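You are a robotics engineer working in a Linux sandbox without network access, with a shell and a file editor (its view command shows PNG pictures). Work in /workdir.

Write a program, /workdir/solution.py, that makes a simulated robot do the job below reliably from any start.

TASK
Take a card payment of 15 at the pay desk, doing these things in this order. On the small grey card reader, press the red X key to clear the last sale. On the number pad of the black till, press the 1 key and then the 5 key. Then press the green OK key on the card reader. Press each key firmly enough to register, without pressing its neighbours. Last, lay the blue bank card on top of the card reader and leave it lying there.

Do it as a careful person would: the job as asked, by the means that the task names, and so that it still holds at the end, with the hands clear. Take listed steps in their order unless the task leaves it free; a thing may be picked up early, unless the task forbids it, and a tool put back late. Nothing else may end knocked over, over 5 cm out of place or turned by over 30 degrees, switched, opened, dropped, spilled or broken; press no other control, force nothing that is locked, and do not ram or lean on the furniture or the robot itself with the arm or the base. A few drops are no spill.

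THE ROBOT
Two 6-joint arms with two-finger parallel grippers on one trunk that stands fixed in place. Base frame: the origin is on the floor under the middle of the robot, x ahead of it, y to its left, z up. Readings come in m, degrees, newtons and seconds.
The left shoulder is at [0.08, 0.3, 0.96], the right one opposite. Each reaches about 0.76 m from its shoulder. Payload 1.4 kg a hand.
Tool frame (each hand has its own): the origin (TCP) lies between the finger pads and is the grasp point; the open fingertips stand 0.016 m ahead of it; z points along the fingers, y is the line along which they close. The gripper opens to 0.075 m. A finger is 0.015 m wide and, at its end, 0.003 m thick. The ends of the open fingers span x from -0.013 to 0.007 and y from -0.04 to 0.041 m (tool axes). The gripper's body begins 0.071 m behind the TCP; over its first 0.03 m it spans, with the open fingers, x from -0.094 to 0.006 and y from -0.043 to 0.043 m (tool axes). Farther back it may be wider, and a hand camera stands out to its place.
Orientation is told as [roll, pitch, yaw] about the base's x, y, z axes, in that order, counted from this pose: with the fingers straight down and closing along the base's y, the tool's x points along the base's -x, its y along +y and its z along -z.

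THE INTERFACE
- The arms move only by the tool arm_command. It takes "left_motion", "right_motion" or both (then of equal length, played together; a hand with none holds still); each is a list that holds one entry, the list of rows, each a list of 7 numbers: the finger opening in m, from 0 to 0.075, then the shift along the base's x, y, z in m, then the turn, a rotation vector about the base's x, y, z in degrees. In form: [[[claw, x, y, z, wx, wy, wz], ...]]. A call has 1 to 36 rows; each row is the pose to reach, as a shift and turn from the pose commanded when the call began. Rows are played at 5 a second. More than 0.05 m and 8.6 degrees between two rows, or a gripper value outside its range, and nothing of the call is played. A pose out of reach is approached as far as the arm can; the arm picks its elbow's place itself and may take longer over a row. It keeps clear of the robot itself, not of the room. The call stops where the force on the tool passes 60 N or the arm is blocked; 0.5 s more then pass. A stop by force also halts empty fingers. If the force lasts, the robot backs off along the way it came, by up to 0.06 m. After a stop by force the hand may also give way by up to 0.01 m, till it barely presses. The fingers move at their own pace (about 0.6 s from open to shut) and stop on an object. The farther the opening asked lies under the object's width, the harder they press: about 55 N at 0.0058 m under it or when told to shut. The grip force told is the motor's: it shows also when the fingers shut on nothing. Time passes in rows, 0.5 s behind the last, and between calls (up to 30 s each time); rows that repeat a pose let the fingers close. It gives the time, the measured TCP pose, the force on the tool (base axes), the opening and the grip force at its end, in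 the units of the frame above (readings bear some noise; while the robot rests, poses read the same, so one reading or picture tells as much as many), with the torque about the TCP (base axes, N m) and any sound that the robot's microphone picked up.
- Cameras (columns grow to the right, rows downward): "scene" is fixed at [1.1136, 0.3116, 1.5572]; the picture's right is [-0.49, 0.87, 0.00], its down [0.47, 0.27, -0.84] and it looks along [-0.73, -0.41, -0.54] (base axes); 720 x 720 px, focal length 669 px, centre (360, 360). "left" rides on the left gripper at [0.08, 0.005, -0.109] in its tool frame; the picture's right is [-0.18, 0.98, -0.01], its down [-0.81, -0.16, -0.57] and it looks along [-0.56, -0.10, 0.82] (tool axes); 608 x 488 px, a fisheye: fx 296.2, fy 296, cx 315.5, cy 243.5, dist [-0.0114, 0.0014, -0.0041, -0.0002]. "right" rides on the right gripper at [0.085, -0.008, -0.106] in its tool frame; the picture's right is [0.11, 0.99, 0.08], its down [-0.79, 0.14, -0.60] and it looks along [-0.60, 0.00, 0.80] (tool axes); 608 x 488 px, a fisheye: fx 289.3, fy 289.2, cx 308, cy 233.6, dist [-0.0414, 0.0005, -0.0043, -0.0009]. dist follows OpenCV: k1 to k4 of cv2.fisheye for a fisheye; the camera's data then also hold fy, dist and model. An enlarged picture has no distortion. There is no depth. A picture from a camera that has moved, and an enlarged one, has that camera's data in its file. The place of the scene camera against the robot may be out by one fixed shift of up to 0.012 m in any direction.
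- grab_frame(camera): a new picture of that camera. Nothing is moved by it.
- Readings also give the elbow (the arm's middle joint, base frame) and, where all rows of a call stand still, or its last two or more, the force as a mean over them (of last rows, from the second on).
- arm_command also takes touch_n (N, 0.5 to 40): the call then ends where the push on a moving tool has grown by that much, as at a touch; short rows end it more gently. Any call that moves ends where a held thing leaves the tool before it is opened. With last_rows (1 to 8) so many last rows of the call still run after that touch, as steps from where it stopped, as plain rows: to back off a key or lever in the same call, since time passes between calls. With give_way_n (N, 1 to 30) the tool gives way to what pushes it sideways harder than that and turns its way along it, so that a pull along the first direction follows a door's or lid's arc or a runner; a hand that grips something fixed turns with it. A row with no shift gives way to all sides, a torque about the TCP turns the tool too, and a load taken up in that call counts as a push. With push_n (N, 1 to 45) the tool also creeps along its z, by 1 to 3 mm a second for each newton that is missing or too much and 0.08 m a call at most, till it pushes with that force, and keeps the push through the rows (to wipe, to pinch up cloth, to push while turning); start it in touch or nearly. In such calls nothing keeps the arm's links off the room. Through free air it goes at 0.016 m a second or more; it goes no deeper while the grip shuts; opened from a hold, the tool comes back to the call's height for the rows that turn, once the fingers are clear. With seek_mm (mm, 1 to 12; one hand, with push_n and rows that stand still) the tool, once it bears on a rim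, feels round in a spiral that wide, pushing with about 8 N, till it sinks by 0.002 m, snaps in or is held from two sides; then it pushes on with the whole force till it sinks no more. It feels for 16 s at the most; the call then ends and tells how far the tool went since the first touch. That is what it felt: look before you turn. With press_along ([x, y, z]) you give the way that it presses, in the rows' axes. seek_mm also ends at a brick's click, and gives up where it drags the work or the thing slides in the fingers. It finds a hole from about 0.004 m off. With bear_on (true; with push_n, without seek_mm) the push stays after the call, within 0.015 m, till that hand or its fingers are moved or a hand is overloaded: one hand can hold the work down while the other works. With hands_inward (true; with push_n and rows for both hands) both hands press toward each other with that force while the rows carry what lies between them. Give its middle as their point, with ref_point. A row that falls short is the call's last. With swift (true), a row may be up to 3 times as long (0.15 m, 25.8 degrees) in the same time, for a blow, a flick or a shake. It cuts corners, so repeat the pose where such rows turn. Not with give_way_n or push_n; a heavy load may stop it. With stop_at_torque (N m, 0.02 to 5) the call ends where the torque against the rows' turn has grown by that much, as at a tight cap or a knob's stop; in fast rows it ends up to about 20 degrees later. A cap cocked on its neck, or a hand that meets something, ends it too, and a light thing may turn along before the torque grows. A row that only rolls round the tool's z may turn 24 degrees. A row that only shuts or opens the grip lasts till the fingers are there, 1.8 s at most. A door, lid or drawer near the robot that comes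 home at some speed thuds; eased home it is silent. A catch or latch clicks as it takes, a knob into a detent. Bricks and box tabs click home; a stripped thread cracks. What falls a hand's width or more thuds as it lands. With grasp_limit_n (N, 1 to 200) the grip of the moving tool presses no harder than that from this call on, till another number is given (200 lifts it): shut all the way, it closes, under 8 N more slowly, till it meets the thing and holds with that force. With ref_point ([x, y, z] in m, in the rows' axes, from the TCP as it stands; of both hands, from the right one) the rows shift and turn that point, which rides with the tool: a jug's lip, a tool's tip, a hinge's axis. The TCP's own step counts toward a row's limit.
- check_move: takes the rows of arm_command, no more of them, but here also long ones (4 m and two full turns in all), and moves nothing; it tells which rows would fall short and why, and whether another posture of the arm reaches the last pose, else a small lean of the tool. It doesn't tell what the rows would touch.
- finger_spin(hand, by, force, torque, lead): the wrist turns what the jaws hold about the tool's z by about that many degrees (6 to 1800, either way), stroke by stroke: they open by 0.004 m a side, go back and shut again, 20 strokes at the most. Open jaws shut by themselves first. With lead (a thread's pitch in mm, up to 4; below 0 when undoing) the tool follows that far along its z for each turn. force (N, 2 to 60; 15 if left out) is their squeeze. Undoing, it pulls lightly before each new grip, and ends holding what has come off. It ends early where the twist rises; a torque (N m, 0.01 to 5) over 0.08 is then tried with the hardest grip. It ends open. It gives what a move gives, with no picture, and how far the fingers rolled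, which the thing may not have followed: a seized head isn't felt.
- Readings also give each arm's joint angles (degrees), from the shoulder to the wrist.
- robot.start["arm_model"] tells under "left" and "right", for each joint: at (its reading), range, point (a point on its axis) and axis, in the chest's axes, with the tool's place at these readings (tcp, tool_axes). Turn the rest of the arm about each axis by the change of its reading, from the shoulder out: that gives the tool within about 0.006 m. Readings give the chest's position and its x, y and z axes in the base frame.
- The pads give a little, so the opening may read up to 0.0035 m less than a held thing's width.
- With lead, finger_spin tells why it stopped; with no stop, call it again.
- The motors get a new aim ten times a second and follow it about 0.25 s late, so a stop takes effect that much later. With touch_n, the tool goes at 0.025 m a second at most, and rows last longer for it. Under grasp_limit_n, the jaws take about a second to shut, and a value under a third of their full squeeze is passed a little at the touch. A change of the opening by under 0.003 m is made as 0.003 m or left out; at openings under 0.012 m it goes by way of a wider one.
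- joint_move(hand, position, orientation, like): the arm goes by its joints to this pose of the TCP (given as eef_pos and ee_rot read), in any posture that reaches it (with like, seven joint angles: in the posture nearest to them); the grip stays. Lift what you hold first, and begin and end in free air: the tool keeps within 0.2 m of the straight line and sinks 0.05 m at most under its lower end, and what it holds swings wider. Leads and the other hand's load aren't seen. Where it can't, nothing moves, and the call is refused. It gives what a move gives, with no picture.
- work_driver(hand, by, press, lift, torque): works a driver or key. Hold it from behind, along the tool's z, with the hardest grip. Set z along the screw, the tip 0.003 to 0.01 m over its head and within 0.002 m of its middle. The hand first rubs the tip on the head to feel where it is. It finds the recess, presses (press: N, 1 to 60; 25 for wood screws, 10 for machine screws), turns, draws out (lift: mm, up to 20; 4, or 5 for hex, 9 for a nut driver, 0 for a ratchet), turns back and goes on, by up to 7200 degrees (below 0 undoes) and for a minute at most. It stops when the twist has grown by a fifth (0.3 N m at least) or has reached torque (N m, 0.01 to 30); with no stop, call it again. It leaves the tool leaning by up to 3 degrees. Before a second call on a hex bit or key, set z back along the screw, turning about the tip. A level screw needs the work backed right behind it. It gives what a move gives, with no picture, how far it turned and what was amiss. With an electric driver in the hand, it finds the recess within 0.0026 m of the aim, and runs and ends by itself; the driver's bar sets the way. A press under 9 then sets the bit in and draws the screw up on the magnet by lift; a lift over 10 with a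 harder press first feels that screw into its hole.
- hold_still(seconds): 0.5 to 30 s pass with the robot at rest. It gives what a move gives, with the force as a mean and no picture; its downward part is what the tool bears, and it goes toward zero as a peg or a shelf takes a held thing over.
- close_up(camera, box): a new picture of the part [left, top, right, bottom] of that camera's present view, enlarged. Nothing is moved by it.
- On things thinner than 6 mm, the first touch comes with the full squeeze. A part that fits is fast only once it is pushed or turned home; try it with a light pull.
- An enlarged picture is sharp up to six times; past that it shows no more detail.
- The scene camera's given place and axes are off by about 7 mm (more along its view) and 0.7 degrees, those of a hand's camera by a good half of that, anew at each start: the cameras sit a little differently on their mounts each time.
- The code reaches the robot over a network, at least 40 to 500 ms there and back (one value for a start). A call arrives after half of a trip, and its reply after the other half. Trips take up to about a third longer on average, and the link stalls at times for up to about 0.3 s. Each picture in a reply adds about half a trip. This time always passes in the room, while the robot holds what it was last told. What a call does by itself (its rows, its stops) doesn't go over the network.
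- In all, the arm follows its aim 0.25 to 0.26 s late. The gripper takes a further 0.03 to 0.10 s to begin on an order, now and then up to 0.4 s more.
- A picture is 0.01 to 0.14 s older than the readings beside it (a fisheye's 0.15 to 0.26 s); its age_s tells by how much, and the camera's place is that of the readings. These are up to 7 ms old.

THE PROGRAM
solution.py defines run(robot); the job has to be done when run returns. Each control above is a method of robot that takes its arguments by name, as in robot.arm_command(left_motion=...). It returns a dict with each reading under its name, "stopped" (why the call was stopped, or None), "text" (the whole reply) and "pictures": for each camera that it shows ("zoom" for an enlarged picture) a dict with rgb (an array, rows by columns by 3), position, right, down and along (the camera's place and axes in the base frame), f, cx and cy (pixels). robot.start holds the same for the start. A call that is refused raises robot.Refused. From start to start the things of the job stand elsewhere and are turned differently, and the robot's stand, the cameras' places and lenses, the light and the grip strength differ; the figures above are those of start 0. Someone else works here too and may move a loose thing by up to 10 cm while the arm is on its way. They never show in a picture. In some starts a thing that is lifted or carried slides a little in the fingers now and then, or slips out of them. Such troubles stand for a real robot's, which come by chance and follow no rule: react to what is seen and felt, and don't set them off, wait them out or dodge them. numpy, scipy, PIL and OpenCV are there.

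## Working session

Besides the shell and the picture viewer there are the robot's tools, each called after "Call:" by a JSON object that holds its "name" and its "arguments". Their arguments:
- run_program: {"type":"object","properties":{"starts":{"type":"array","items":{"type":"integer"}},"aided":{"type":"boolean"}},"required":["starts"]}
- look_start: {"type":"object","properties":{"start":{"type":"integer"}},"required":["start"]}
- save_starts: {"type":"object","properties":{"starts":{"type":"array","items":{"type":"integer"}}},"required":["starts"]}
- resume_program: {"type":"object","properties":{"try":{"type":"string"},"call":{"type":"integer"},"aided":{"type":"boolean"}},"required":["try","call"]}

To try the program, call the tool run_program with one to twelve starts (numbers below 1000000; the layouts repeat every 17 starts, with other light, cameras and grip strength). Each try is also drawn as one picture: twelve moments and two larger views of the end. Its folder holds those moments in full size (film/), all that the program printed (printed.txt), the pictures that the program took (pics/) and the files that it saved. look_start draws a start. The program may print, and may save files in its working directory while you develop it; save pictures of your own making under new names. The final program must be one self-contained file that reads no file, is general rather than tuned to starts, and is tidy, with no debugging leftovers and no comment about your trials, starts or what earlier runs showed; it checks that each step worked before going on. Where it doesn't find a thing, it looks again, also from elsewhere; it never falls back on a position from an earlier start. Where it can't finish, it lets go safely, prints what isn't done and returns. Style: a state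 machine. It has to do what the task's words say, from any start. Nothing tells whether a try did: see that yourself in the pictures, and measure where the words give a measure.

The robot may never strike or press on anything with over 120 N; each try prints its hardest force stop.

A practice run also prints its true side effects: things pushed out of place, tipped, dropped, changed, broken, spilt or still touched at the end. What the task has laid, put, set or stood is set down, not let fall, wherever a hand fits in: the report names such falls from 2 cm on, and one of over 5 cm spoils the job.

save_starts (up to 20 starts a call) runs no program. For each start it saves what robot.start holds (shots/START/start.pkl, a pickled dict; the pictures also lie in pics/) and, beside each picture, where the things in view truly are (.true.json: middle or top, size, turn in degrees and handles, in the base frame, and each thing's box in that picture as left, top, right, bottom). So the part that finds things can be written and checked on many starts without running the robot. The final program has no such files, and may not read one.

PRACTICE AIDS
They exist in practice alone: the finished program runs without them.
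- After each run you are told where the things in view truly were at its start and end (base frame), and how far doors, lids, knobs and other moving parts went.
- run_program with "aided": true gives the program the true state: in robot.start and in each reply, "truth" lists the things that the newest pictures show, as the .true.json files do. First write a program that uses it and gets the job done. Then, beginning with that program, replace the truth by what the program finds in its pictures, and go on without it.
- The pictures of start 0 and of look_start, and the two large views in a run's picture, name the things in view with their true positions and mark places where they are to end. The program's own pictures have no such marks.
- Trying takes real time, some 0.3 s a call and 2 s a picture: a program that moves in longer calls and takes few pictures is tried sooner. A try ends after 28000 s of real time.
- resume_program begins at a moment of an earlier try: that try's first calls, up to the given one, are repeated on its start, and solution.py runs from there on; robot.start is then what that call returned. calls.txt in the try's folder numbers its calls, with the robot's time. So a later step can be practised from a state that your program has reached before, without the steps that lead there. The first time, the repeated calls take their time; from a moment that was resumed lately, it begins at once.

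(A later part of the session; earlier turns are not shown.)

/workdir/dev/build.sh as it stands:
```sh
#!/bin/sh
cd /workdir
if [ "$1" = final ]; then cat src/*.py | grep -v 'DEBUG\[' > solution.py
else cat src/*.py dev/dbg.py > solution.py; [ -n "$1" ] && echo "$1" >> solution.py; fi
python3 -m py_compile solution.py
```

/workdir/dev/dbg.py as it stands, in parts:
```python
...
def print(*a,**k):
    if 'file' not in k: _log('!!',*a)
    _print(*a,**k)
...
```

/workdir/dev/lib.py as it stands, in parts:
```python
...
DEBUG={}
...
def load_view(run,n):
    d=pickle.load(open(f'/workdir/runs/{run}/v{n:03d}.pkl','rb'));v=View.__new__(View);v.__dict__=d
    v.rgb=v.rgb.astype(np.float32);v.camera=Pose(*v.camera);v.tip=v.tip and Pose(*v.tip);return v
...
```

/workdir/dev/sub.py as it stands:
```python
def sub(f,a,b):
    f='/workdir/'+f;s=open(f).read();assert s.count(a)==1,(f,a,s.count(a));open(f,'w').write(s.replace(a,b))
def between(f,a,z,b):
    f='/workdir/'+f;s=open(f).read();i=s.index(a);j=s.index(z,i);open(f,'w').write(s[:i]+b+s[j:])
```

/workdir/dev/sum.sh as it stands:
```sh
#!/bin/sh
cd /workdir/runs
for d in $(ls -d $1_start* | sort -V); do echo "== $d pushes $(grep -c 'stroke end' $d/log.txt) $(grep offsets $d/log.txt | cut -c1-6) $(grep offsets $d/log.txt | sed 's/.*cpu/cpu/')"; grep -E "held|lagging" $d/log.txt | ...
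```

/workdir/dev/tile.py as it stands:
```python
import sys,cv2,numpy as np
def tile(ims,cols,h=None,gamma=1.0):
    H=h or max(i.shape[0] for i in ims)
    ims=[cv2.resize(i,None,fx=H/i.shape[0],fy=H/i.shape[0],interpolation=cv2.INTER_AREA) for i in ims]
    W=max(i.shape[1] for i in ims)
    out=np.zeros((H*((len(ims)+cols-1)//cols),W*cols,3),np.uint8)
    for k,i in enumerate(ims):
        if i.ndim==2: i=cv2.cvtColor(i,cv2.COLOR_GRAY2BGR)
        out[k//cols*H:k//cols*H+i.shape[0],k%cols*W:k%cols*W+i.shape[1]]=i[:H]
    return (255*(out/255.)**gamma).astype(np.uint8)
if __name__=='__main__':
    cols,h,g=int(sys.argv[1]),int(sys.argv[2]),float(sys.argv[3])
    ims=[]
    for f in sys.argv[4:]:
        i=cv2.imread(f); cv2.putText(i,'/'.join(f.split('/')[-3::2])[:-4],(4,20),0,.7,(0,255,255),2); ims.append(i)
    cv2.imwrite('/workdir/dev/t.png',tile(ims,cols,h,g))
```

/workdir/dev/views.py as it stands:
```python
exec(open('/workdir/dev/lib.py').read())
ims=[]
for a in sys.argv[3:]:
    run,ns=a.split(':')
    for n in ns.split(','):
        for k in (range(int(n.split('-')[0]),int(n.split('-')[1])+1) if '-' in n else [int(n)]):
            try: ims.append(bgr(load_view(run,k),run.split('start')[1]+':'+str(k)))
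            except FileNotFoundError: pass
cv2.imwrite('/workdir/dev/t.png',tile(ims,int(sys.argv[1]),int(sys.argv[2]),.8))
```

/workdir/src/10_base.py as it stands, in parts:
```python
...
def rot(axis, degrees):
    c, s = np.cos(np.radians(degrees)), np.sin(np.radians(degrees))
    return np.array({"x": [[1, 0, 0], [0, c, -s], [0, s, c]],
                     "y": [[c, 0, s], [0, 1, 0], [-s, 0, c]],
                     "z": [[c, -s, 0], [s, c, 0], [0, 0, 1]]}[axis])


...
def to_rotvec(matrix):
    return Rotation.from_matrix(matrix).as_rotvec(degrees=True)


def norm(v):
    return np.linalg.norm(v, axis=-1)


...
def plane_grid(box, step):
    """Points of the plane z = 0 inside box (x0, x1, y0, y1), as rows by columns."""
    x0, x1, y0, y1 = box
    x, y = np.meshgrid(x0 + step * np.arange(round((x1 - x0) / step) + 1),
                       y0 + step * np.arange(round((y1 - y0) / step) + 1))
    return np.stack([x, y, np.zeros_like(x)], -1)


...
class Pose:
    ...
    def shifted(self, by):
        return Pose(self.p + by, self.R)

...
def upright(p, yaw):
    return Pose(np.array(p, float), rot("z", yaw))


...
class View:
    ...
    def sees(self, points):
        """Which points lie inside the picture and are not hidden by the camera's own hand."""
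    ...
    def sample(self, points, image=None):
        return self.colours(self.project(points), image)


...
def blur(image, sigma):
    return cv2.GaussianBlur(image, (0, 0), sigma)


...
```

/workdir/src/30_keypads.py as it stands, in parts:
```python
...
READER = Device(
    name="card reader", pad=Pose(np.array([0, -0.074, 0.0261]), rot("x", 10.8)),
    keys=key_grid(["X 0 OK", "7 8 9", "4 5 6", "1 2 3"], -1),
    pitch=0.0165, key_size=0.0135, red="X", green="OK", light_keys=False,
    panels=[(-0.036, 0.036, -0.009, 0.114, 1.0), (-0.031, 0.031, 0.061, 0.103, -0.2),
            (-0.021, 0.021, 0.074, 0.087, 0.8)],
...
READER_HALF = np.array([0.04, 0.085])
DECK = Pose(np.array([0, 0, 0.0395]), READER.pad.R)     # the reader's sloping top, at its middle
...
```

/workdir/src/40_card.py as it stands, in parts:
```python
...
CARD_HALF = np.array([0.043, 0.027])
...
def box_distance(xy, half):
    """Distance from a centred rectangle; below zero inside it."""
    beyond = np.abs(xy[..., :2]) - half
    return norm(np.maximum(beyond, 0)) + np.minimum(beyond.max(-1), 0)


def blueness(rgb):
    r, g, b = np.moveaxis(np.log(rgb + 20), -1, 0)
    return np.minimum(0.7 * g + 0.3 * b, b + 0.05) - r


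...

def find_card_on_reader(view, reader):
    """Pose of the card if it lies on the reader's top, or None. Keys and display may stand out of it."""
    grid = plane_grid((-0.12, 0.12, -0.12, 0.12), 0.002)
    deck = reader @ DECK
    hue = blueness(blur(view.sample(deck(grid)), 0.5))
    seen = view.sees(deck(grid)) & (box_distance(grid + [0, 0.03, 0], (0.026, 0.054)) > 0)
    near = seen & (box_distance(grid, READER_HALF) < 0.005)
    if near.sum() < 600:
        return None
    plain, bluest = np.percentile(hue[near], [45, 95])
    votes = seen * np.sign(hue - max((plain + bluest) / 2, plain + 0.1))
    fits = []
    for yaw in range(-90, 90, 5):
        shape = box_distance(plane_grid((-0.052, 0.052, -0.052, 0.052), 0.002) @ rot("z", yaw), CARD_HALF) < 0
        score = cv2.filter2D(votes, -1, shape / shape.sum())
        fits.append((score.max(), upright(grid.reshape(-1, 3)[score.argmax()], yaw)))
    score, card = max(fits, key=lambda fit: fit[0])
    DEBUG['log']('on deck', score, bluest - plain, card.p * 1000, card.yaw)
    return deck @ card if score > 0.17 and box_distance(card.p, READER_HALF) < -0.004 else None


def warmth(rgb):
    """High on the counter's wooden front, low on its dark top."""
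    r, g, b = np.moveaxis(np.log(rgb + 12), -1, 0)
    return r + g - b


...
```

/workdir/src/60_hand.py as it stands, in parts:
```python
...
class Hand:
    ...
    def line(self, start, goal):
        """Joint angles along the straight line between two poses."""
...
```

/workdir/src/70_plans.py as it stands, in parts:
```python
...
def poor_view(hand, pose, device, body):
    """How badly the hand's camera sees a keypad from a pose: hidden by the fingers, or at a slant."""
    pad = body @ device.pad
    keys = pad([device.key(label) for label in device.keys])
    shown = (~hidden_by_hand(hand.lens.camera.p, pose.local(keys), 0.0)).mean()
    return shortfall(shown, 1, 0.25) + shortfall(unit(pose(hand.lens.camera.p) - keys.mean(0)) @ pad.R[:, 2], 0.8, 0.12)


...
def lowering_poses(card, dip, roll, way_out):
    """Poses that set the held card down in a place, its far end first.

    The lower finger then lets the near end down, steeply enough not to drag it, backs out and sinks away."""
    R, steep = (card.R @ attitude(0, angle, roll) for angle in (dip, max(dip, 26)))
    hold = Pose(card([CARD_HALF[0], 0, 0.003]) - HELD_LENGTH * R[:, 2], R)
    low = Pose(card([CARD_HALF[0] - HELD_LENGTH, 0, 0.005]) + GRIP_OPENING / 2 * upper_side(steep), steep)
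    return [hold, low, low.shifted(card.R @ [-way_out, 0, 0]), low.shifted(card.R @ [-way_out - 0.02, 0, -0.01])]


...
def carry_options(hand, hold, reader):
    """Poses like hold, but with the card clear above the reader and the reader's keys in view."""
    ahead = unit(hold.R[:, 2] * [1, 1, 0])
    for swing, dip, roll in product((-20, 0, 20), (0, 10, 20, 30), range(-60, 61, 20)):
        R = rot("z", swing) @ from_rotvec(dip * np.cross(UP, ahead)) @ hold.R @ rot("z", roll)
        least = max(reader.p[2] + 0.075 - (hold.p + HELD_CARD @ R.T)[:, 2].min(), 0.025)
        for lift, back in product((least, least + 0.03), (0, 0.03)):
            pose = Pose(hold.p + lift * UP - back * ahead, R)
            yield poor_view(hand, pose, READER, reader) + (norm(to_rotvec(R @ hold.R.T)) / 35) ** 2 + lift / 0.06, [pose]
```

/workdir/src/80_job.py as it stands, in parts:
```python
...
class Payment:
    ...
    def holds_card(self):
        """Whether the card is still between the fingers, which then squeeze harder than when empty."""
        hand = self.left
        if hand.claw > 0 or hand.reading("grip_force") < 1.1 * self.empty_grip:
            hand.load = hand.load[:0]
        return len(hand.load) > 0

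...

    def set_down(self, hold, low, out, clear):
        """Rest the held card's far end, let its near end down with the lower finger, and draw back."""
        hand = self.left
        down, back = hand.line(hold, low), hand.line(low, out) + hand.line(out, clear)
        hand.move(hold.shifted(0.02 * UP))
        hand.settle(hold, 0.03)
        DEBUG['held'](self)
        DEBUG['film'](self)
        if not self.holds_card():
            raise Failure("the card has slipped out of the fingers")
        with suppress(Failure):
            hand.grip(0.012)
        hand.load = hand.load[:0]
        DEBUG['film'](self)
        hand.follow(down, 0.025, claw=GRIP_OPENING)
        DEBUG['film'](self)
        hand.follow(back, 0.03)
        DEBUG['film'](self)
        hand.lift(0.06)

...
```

```bash
cd /workdir && dev/sum.sh 024 | grep -v lagging | cut -c1-150; for s in 17 21; do echo "=== $s"; sed -n '/== LAY_CARD/,$p' runs/024_start$s/log.txt | grep -E "film|plan" | cut -c1-150; done; grep -B8 -A3 '!!.*Trouble' runs/024_start30/log.txt runs/024_start17/log.txt -h| cut -c1-170
```

```text
== 024_start17 pushes 6 270.0  cpu 16.02
232.9   held 0.0 52.5 42.0 in hand [ 2.2  0.4 31. ] dip 24 lag [-0.6 -0.   0.7]
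249.3   held 0.0 52.9 42.0 in hand [ 3.9 -0.  29.7] dip 25 lag [0.9 0.6 4.7]
   on reader [  3.8 -24.7  35.5] 44 tilt 7 reader [488.  27.]
263.7 on deck 0.19 0.32 [  4. -24.   0.] 40.0
== 024_start18 pushes 7 239.2  cpu 15.33
198.6   held 0.0 58.3 46.1 in hand [ 1.7 -1.3 32.7] dip 29 lag [1.5 0.1 4.3]
214.9   held 0.0 58.6 46.1 in hand [ 2.2 -0.8 34.4] dip 16 lag [-0.5  0.1  4.8]
   on reader [ 10.1 -14.3  36.5] 8 tilt 6 reader [450.  65.]
233.2 on deck 0.32 0.38 [ 14. -16.   0.] 10.0
== 024_start20 pushes 3 198.3  cpu 15.77
164.3   held 0.0 49.7 35.7 in hand [ 1.3 -0.7 30.8] dip 23 lag [ 0.9 -0.8  1.7]
175.8   held 0.0 49.8 35.7 in hand [ 3.7  1.5 32.7] dip 13 lag [ 0.8 -1.1  6.2]
   on reader [-8.3 -7.4 35.5] -1 tilt 11 reader [572. 172.]
192.0 on deck 0.34 0.4 [-10.  -6.   0.] 0.0
== 024_start21 pushes 6 233.9  cpu 15.24
195.6   held 0.0 48.7 38.6 in hand [ 1.8 -0.2 30.1] dip 23 lag [0.5 0.4 2.1]
209.6   held 0.0 48.8 38.6 in hand [ 2.7 -1.5 30.1] dip 14 lag [-1.3 -0.3  4.8]
   on reader [ 11.8 -24.3  34.5] -13 tilt 5 reader [500.  89.]
228.4 on deck 0.33 0.35 [ 14. -22.   0.] -15.0
== 024_start30 pushes 7 257.3  cpu 16.13
222.3   held 0.0 56.3 42.5 in hand [-1.4  0.6 29.7] dip 23 lag [ 1.1 -0.1  3. ]
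235.7   held 0.0 56.5 42.5 in hand [ 0.7 -0.2 30.8] dip 14 lag [ 0.4 -0.1  8.2]
   on reader [  4.9 -16.4  35.5] 17 tilt 6 reader [611.  62.]
251.4 on deck 0.3 0.33 [  4. -14.   0.] 15.0
== 024_start36 pushes 3 191.9  cpu 12.44
162.9   held 0.0 48.3 41.1 in hand [ 1.7  1.7 30.7] dip 24 lag [1.5 0.4 1. ]
174.2   held 0.0 48.4 41.1 in hand [ 0.7  0.7 31.5] dip 14 lag [ 0.7 -0.8  7.1]
   on reader [-4.9 -7.8 35.5] 0 tilt 11 reader [635.  96.]
185.9 on deck 0.33 0.28 [-4. -6.  0.] 0.0
=== 17
235.2 plan 8.9 [-21.6   9.  127.8 -14.5 -38.5 102.4]
235.2 plan 2.0 [-32.5   5.4 102.9  27.   -8.7 109.6]
242.2 plan 8.9 [-21.3   8.3 127.9 -14.3 -37.7 101.8]
249.3   film v24 in hand [ 3.9 -0.  29.7] on reader [  3.4 -22.8  52.5] 38 tilt 26 reader [488.  27.]
250.8   film v24 in hand [ 5.  -5.6 32.3] on reader [  4.4 -22.6  45.5] 38 tilt 26 reader [488.  27.]
254.2   film v24 in hand [ 5.6 -1.9 30.7] on reader [  3.2 -21.8  39.5] 43 tilt 15 reader [488.  27.]
257.3   film v24 in hand [ 7.4 26.3 74.7] on reader [  3.8 -24.7  35.5] 44 tilt 7 reader [488.  27.]
259.9 plan 0.2 [-40.3  10.4  67.4  62.5   4.8  84.3]
=== 21
197.8 plan 3.4 [-49.7  54.4  56.   77.1  75.8 -18.1]
197.8 plan 2.2 [-49.1  23.9  91.8  28.5  59.8  29.4]
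200.9 plan 3.4 [-49.9  53.2  57.7  75.5  75.9 -17.1]
209.6   film v28 in hand [ 2.7 -1.5 30.1] on reader [  0.7 -15.2  52.5] -22 tilt 18 reader [500.  89.]
210.9   film v28 in hand [ 4.5 -6.6 29. ] on reader [  2.5 -16.6  47.5] -21 tilt 18 reader [500.  89.]
216.0   film v28 in hand [ 6.1 -2.3 28.4] on reader [ -1.1 -16.1  37.5] -17 tilt 10 reader [500.  89.]
220.0   film v28 in hand [11.5  9.1 46.5] on reader [ 11.8 -24.3  34.5] -13 tilt 5 reader [500.  89.]
222.2 plan 0.0 [-17.5  12.6  75.6  52.   -4.4 -84.7]
 32.6   measure card reader v5 [609.8  69.1 905.4] -97 0.68
 34.8 aim [537.4  91.1 932.7] [ 1.6 -0.2  8.8]
 36.9    told: ['heard: click']
 36.9    lagging [ 9.2 -9.  34.3] [-1.7  0.4  7.7]
 36.9   pressed 1 [-1.1 -1.  -6. ] [-1.7  0.4  7.7]
 39.2 == ENTER_ONE call 23
 44.5 plan 2.3 [ -4.5  31.1  64.7  30.   11.5 -83.2]
 49.5   measure till v6 [ 649.2 -339.4  906.5] -89 0.89
 49.5 !! Trouble while pressing 1 on the till: the till is not where it was seen before
 49.5 == ENTER_ONE call 26
 49.5 plan 2.2 [ -0.5  30.7  63.6  31.5  11.5 -83.2]
 51.7   measure till v7 [ 650.6 -339.9  906.4] -89 0.61
--
 90.4    lagging [ 18.4 -10.4  47.4] [ 3.9 -1.3 10.8]
 90.4   pressed 2 [-1.1 -0.4 -6.2] [ 3.9 -1.3 10.8]
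 93.0 == FIND_CARD call 48
 93.0 plan 0.9 [-34.2  -3.   77.4  83.6  14.3 -31.4]
 97.2 == SLIDE_CARD call 51
 97.2 plan 1.6 [-17.7  42.6  54.5  52.9  -0.    0. ]
101.3   measure bank card v12 [604.  121.1 895.4] 5 0.95
101.3 missed by [ 53.8 -22.8   0.9] 0.57
101.3 !! Trouble while sliding the card to the counter's edge: the card is not where it was expected
101.3 == FIND_CARD call 53
101.3 plan 1.3 [-38.1   6.8  68.4  80.4  18.  -34.2]
106.1 == SLIDE_CARD call 56
```

```bash
cd /workdir && python3 - <<'E'
import pickle,glob
for d in sorted(glob.glob('runs/02[34]_start*')):
    out=[];outr=[]
    for f in sorted(glob.glob(d+'/s[0-9]*.pkl')):
        j=pickle.load(open(f,'rb'))[0][2]
        r=j['left'][2]['readings'];r2=j['right'][2]['readings']
        out.append('%s%.0f'%(j['state'][1][0],r['left_grip_force'])+('' if r['left_grip_width']==0 or r['left_grip_width']>.01 else '(%.1f)'%(r['left_grip_width']*1e3)))
    print(d[5:],' '.join(out[1:]))
E
head -c 600 runs/024_start36/calls.txt
```

```text
023_start11 S44 C44 E44 E43 C43 F44 S44 S43 S44 S44 S44 S44 S44 S44 T43 L57 C0
023_start14 S46 C46 E46 E46 C46 F46 S46 S46 S46 S46 S46 T46 L57 C0
023_start15 S40 C40 E40 E40 C40 F39 S39 S40 S40 S40 T39 L55 C0
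023_start16 S39 C39 E39 E39 C39 F39 S39 S39 S39 S38 T38 L52 C0
023_start6 S38 C38 E39 E38 C38 F39 S38 S38 S39 S39 S39 T38 L56 C0
024_start17 S42 C42 E43 E42 C42 F42 S42 F43 S42 S42 S42 S42 S42 S42 S42 T43 L52 C0
024_start18 S46 C46 E46 E46 C46 F46 S46 S46 S46 S46 S46 S46 S46 S46 T46 L59 C0
024_start20 S36 C36 E36 E36 C36 F36 S36 S36 S36 S36 T36 L49 C0
024_start21 S38 C38 E38 E38 C38 F38 S39 S38 S38 S38 S38 S38 S38 T38 L49 C0
024_start30 S42 C42 E42 E42 E42 C42 F42 S42 S42 S42 S42 S42 S42 S42 S42 T42 L57 C0
024_start36 S41 C41 E40 E41 C41 F41 S41 S41 S41 S41 T41 L48 C0
1 2.8 s arm_command
2 2.9 s close_up
3 5.3 s arm_command
4 5.4 s close_up
5 9.3 s arm_command
6 9.4 s close_up
7 11.2 s arm_command
8 11.3 s close_up
9 13.8 s arm_command
10 13.8 s close_up
11 16.9 s arm_command
12 18.7 s arm_command
13 18.8 s close_up
14 21.3 s arm_command
15 21.3 s close_up
16 25.0 s arm_command
17 25.1 s grab_frame
18 25.6 s grab_frame
19 30.7 s arm_command
20 30.8 s close_up
21 33.4 s arm_command
22 34.6 s arm_command
23 35.6 s arm_command
24 35.7 s close_up
25 37.3 s arm_command
26 38.3 s arm_command
27 39.3 s arm_command
28 41.5 s arm_command
29 43.9 s arm_command
30 48.
```

```bash
cd /workdir && cat dev/lib.py
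```

```text
import glob,pickle,json,sys,time
sys.path.insert(0,'/workdir/dev')
DEBUG={}
for _f in sorted(glob.glob('/workdir/src/[1-9]*.py')): exec(compile(open(_f).read(),_f,'exec'))
from tile import tile
np.set_printoptions(precision=1,suppress=True,linewidth=190)
def true_start(i):
    T={};others=[]
    for c in ['scene','left','right']:
        for o in json.load(open(f'/workdir/shots/{i}/pics/000_{c}.true.json'))['things']:
            T[o['name']]=o
            if 'size' in o and o['centre'][2]>.85 and o['name'] not in('bank card','card reader'): others.append(o)
    T['others']=others
    return T
def true_reader(T): r=T['card reader'];return upright(np.array(r['centre'])-[0,0,.0265],r['yaw'])
def true_card(T): r=T['bank card'];return upright(r['centre'],r['yaw'])
def true_till(T):
    a=np.array(T['till one key']['handles'][0]);m=TILL.pad([TILL.key('1'),TILL.key('CASH')])
    if 'till cash key' in T: yaw=heading(np.array(T['till cash key']['handles'][0])-a)-heading(m[1]-m[0])
    else: yaw=heading(T['till one key']['axis'])-90
    b=upright([0,0,0],yaw);return b.shifted(a-b(m[0]))
def hand_view(s,shift=np.zeros(3)):
    v=View(s['pic']);v.tip=Pose(s['p']+s['R'][:,2]*.016,s['R']);v.opening=s['w'];v.camera=v.camera.shifted(s['R']@shift);return v
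def load_view(run,n):
    d=pickle.load(open(f'/workdir/runs/{run}/v{n:03d}.pkl','rb'));v=View.__new__(View);v.__dict__=d
    v.rgb=v.rgb.astype(np.float32);v.camera=Pose(*v.camera);v.tip=v.tip and Pose(*v.tip);return v
def bgr(v,txt=''):
    im=v.rgb[...,::-1].astype(np.uint8).copy();cv2.putText(im,str(txt),(4,30),0,1,(0,255,255),2);return im
def dots(im,v,P,c=(0,255,0),r=2):
    for p in v.project(P).reshape(-1,2): cv2.circle(im,tuple(np.round(p).astype(int)),r,c,-1)
    return im
DEBUG['log']=lambda *a:None
class FakeRobot:
    def __init__(s,i): s.start=pickle.load(open(f'/workdir/shots/{i}/start.pkl','rb'))
```

```bash
cd /workdir && cat > dev/t12.py <<'E'
exec(open('/workdir/dev/lib.py').read())
import re
res=[]
DEBUG['log']=lambda *a:res.append(a)
neg=[];pos=[]
for d in sorted(glob.glob('runs/02[0-9]_start*')):
    run=d[5:]
    try: L=open(d+'/log.txt').read()
    except: continue
    ids=[int(x) for x in re.findall(r'measure card reader v(\d+) \[',L)]
    for k in ids:
        v=load_view(run,k);res.clear()
        find_card_on_reader(v,Pose(*v.places['card reader']))
        if res: neg.append((round(float(res[0][1]),2),round(float(res[0][2]),2),run,k))
    if 'on deck' in L:
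        k=len(glob.glob(d+'/v*.pkl'))-1;v=load_view(run,k);res.clear()
        find_card_on_reader(v,Pose(*v.places['card reader']))
        pos.append((round(float(res[0][1]),2),round(float(res[0][2]),2),run,k))
print(len(neg),sorted(neg)[::-1][:10]);print(len(pos),sorted(pos)[:10])
E
python3 dev/t12.py; python3 dev/views.py 3 480 024_start17:25 024_start20:20-30 024_start21:29 >/dev/null; python3 dev/views.py 2 560 024_start17:25 024_start21:29
```

```text
98 [(0.8, 0.05, '024_start17', 9), (0.71, 0.1, '024_start17', 2), (0.7, 0.13, '023_start6', 25), (0.53, 0.12, '024_start36', 8), (0.47, 0.12, '020_start6', 25), (0.43, 0.02, '020_start5', 9), (0.4, 0.26, '023_start15', 24), (0.4, 0.09, '020_start10', 13), (0.35, 0.17, '024_start18', 3), (0.32, 0.08, '020_start10', 12)]
18 [(0.19, 0.32, '024_start17', 25), (0.25, 0.37, '023_start16', 27), (0.28, 0.35, '024_start30', 32), (0.29, 0.38, '023_start15', 25), (0.31, 0.21, '023_start11', 29), (0.31, 0.34, '020_start10', 24), (0.31, 0.34, '020_start8', 28), (0.31, 0.35, '024_start21', 29), (0.31, 0.37, '023_start14', 22), (0.32, 0.31, '020_start12', 21)]
```

View /workdir/dev/t.png

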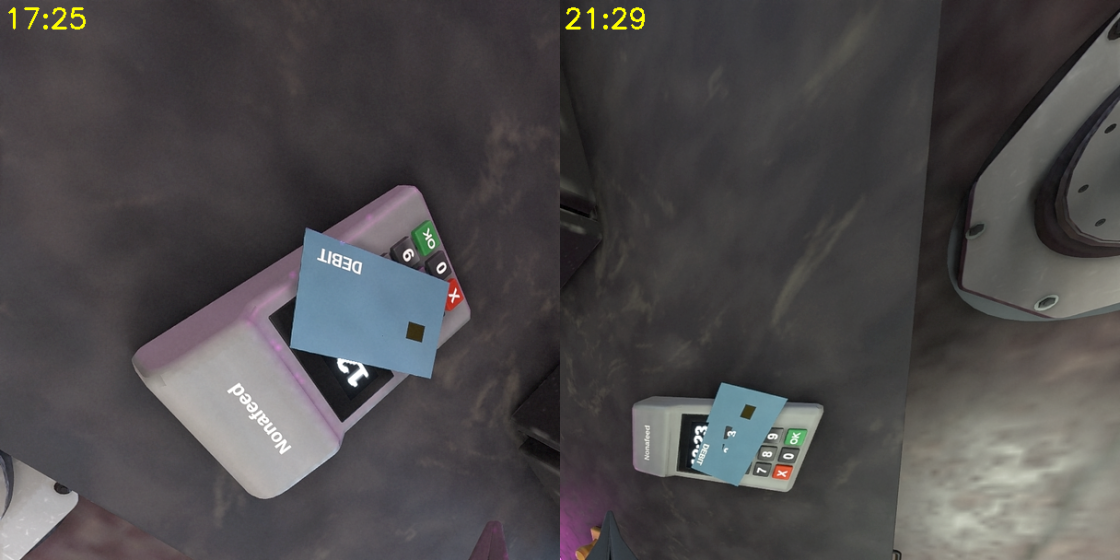

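```bash
cd /workdir && python3 - <<'E'
exec(open('dev/sub.py').read())
between('src/40_card.py',"def find_card_on_reader","def warmth",'''def find_card_on_reader(view, reader):
    """Pose of the card if it lies on the reader's top, or None. Keys and display may stand out of it."""
    def blue_share(shape):
        shape = shape / shape.sum()
        return cv2.filter2D(1.0 * blue, -1, shape) / np.maximum(cv2.filter2D(1.0 * seen, -1, shape), 0.2)

    grid = plane_grid((-0.12, 0.12, -0.14, 0.14), 0.002)
    deck = reader @ DECK
    hue = blueness(blur(view.sample(deck(grid)), 0.5))
    seen = view.sees(deck(grid)) & (box_distance(grid + [0, 0.03, 0], (0.026, 0.054)) > 0)
    beside = box_distance(grid, READER_HALF)
    if seen[beside < 0.005].sum() < 600:
        return None
    plain, bluest = np.percentile(hue[seen & (beside < 0.005)], [45, 95])
    blue = seen & (hue > max((plain + bluest) / 2, plain + 0.1))
    fits = []
    for yaw in range(-90, 90, 5):
        rim = box_distance(plane_grid((-0.062, 0.062, -0.062, 0.062), 0.002) @ rot("z", yaw), CARD_HALF)
        score = (blue_share(rim < 0) - blue_share(abs(rim - 0.006) < 0.004)) * (beside < -0.004)
        fits.append((score.max(), upright(grid.reshape(-1, 3)[score.argmax()], yaw)))
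    score, card = max(fits, key=lambda fit: fit[0])
    DEBUG['log']('on deck', score, bluest - plain, card.p * 1000, card.yaw)
    return deck @ card if score > 0.45 else None


''')
sub('src/80_job.py',"1.1 * self.empty_grip","1.07 * self.empty_grip")
sub('src/70_plans.py',"""            yield poor_view(hand, pose, READER, reader) + (norm(to_rotvec(R @ hold.R.T)) / 35) ** 2 + lift / 0.06, [pose]""","""            detour = (norm(to_rotvec(R @ hold.R.T)) / 35) ** 2 + lift / 0.06
            yield detour + poor_view(hand, pose, READER, reader), [pose]""")
E
python3 dev/t12.py
```

```text
98 [(0.59, 0.17, '024_start18', 3), (0.51, 0.26, '023_start15', 24), (0.51, 0.11, '023_start16', 8), (0.48, 0.11, '023_start14', 21), (0.45, 0.14, '024_start36', 7), (0.44, 0.13, '023_start6', 25), (0.42, 0.12, '024_start36', 8), (0.41, 0.1, '024_start17', 2), (0.41, 0.09, '024_start20', 21), (0.4, 0.09, '024_start17', 24)]
18 [(0.9, 0.32, '024_start17', 25), (0.91, 0.21, '023_start11', 29), (0.92, 0.34, '020_start10', 24), (0.92, 0.34, '020_start8', 28), (0.92, 0.36, '024_start30', 32), (0.93, 0.3, '020_start12', 21), (0.93, 0.32, '020_start5', 23), (0.93, 0.34, '020_start9', 21), (0.93, 0.35, '024_start21', 29), (0.93, 0.37, '020_start7', 26)]
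```

```bash
cd /workdir && python3 - <<'E'
exec(open('dev/sub.py').read())
sub('src/40_card.py',"score > 0.45 else","score > 0.7 else")
sub('src/70_plans.py',"""    return [hold, low, low.shifted(card.R @ [-way_out, 0, 0]), low.shifted(card.R @ [-way_out - 0.02, 0, -0.01])]
""","""    away = [low.shifted(-card.R @ [way_out + back, 0, down]) for back, down in ((0, 0), (0.005, 0.01), (0.022, 0.01))]
    return [hold, low, *away]
""")
sub('src/80_job.py',"def set_down(self, hold, low, out, clear):","def set_down(self, hold, low, out, sunk, clear):")
sub('src/80_job.py',"hand.line(low, out) + hand.line(out, clear)","hand.line(low, out) + hand.line(out, sunk) + hand.line(sunk, clear)")
E
cat dev/resume.sh; grep "== LAY" runs/024_start21/log.txt runs/023_start6/log.txt runs/024_start18/log.txt; dev/resume.sh 024_start21 $(grep "== LAY" runs/024_start21/log.txt | awk '{print $NF}')
```

```text
#!/bin/sh
# resume.sh RUN CALL [extra]
cd /workdir; dev/build.sh "$3"
python3 -c "import base64,zlib;print('RESUME=%r'%base64.b64encode(zlib.compress(open('runs/$1/s%03d.pkl'%$2,'rb').read())))" >> solution.py
runs/024_start21/log.txt:197.8 == LAY_CARD call 124
runs/023_start6/log.txt:181.7 == LAY_CARD call 107
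runs/024_start18/log.txt:201.2 == LAY_CARD call 114
```

Call:
{"name": "resume_program", "arguments": {"try": "024_start21", "call": 124, "aided": true}}

```text
start 21: the program ran to its end; ended at 234 s after 11 calls; force stops 0; side effects: none; picture: runs/025_start21/film.png
truly, at the start (base frame, m): card reader cancel key middle [0.441, 0.136, 0.923], slid to -0.0 (shut 0.0, open 0.002); till one key middle [0.637, -0.306, 1.06], slid to -0.0 (shut 0.0, open 0.002); till five key middle [0.657, -0.333, 1.067], slid to -0.0 (shut 0.0, open 0.002); card reader enter key middle [0.427, 0.107, 0.923], slid to -0.0 (shut 0.0, open 0.002); bank card middle [0.536, 0.246, 0.899], turned 80.0 degrees; card reader middle [0.5, 0.089, 0.925], turned -116.0 degrees; salad token middle [0.455, 0.434, 0.901], turned -71.0 degrees; salad token middle [0.523, 0.34, 0.901], turned -55.0 degrees; card reader five key middle [0.463, 0.107, 0.929], slid to -0.0 (shut 0.0, open 0.002); salad token middle [0.556, 0.432, 0.901], turned 175.0 degrees; salad token middle [0.53, 0.542, 0.901], turned -14.0 degrees; till cash key middle [0.598, -0.447, 1.052], slid to -0.0 (shut 0.0, open 0.002); salad token middle [0.57, 0.586, 0.901], turned -103.0 degrees; till void key middle [0.667, -0.454, 1.074], slid to -0.0 (shut 0.0, open 0.002)
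truly, at the end (base frame, m): card reader cancel key middle [0.441, 0.136, 0.923], slid to -0.0 (shut 0.0, open 0.002); till one key middle [0.637, -0.306, 1.06], slid to -0.0 (shut 0.0, open 0.002); till five key middle [0.657, -0.333, 1.067], slid to -0.0 (shut 0.0, open 0.002); card reader enter key middle [0.427, 0.107, 0.923], slid to -0.0 (shut 0.0, open 0.002); bank card middle [0.476, 0.092, 0.934], turned 53.0 degrees; card reader middle [0.5, 0.089, 0.925], turned -116.0 degrees; salad token middle [0.455, 0.434, 0.901], turned -71.0 degrees; salad token middle [0.523, 0.34, 0.901], turned -55.0 degrees; till cash key middle [0.598, -0.447, 1.052], slid to -0.0 (shut 0.0, open 0.002); salad token middle [0.53, 0.542, 0.901], turned -14.0 degrees; salad token middle [0.57, 0.586, 0.901], turned -103.0 degrees; till void key middle [0.667, -0.454, 1.074], slid to -0.0 (shut 0.0, open 0.002); till cash drawer middle [0.659, -0.334, 0.935], slid to 0.0 (shut 0.0, open 0.3)
truly, parts that move: card reader cancel key slides from 0 (shut) to 2 (open) mm: -0 at the start, -0 to 2 on the way, -0 at the end; till one key slides from 0 (shut) to 2 (open) mm: -0 at the start, -0 to 2 on the way, -0 at the end; till five key slides from 0 (shut) to 2 (open) mm: -0 at the start, -0 to 2 on the way, -0 at the end; card reader enter key slides from 0 (shut) to 2 (open) mm: -0 at the start, -0 to 2 on the way, -0 at the end; card reader five key slides from 0 (shut) to 2 (open) mm: -0 at the start, -0 to -0 on the way, -0 at the end; till cash key slides from 0 (shut) to 2 (open) mm: -0 at the start, -0 to -0 on the way, -0 at the end; till void key slides from 0 (shut) to 2 (open) mm: -0 at the start, -0 to -0 on the way, -0 at the end; till cash drawer slides from 0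 (shut) to 300 (open) mm: 0 at the start, 0 to 0 on the way, 0 at the end
The payment is taken and the card lies on the card reader.
```

```bash
cd /workdir && grep -E "film|deck" runs/025_start21/log.txt | cut -c1-150
```

```text
209.5   film v0 in hand [ 3.2 -1.2 30.3] on reader [  0.7 -15.2  53.5] -22 tilt 18 reader [500.  89.]
210.9   film v0 in hand [ 4.4 -7.1 30.1] on reader [  2.1 -15.7  47.5] -20 tilt 19 reader [500.  89.]
216.0   film v0 in hand [ 6.6 -2.9 29.5] on reader [ -2.4 -15.6  37.5] -15 tilt 11 reader [500.  89.]
220.2   film v0 in hand [12.3 11.8 50.9] on reader [  7.8 -22.9  35.5] -11 tilt 5 reader [500.  89.]
228.6 on deck 0.88 0.35 [  8. -22.   0.] -10.0
```

```bash
cd /workdir && dev/build.sh "MOST_FAILURES=4"
```

```text
(no output)
```

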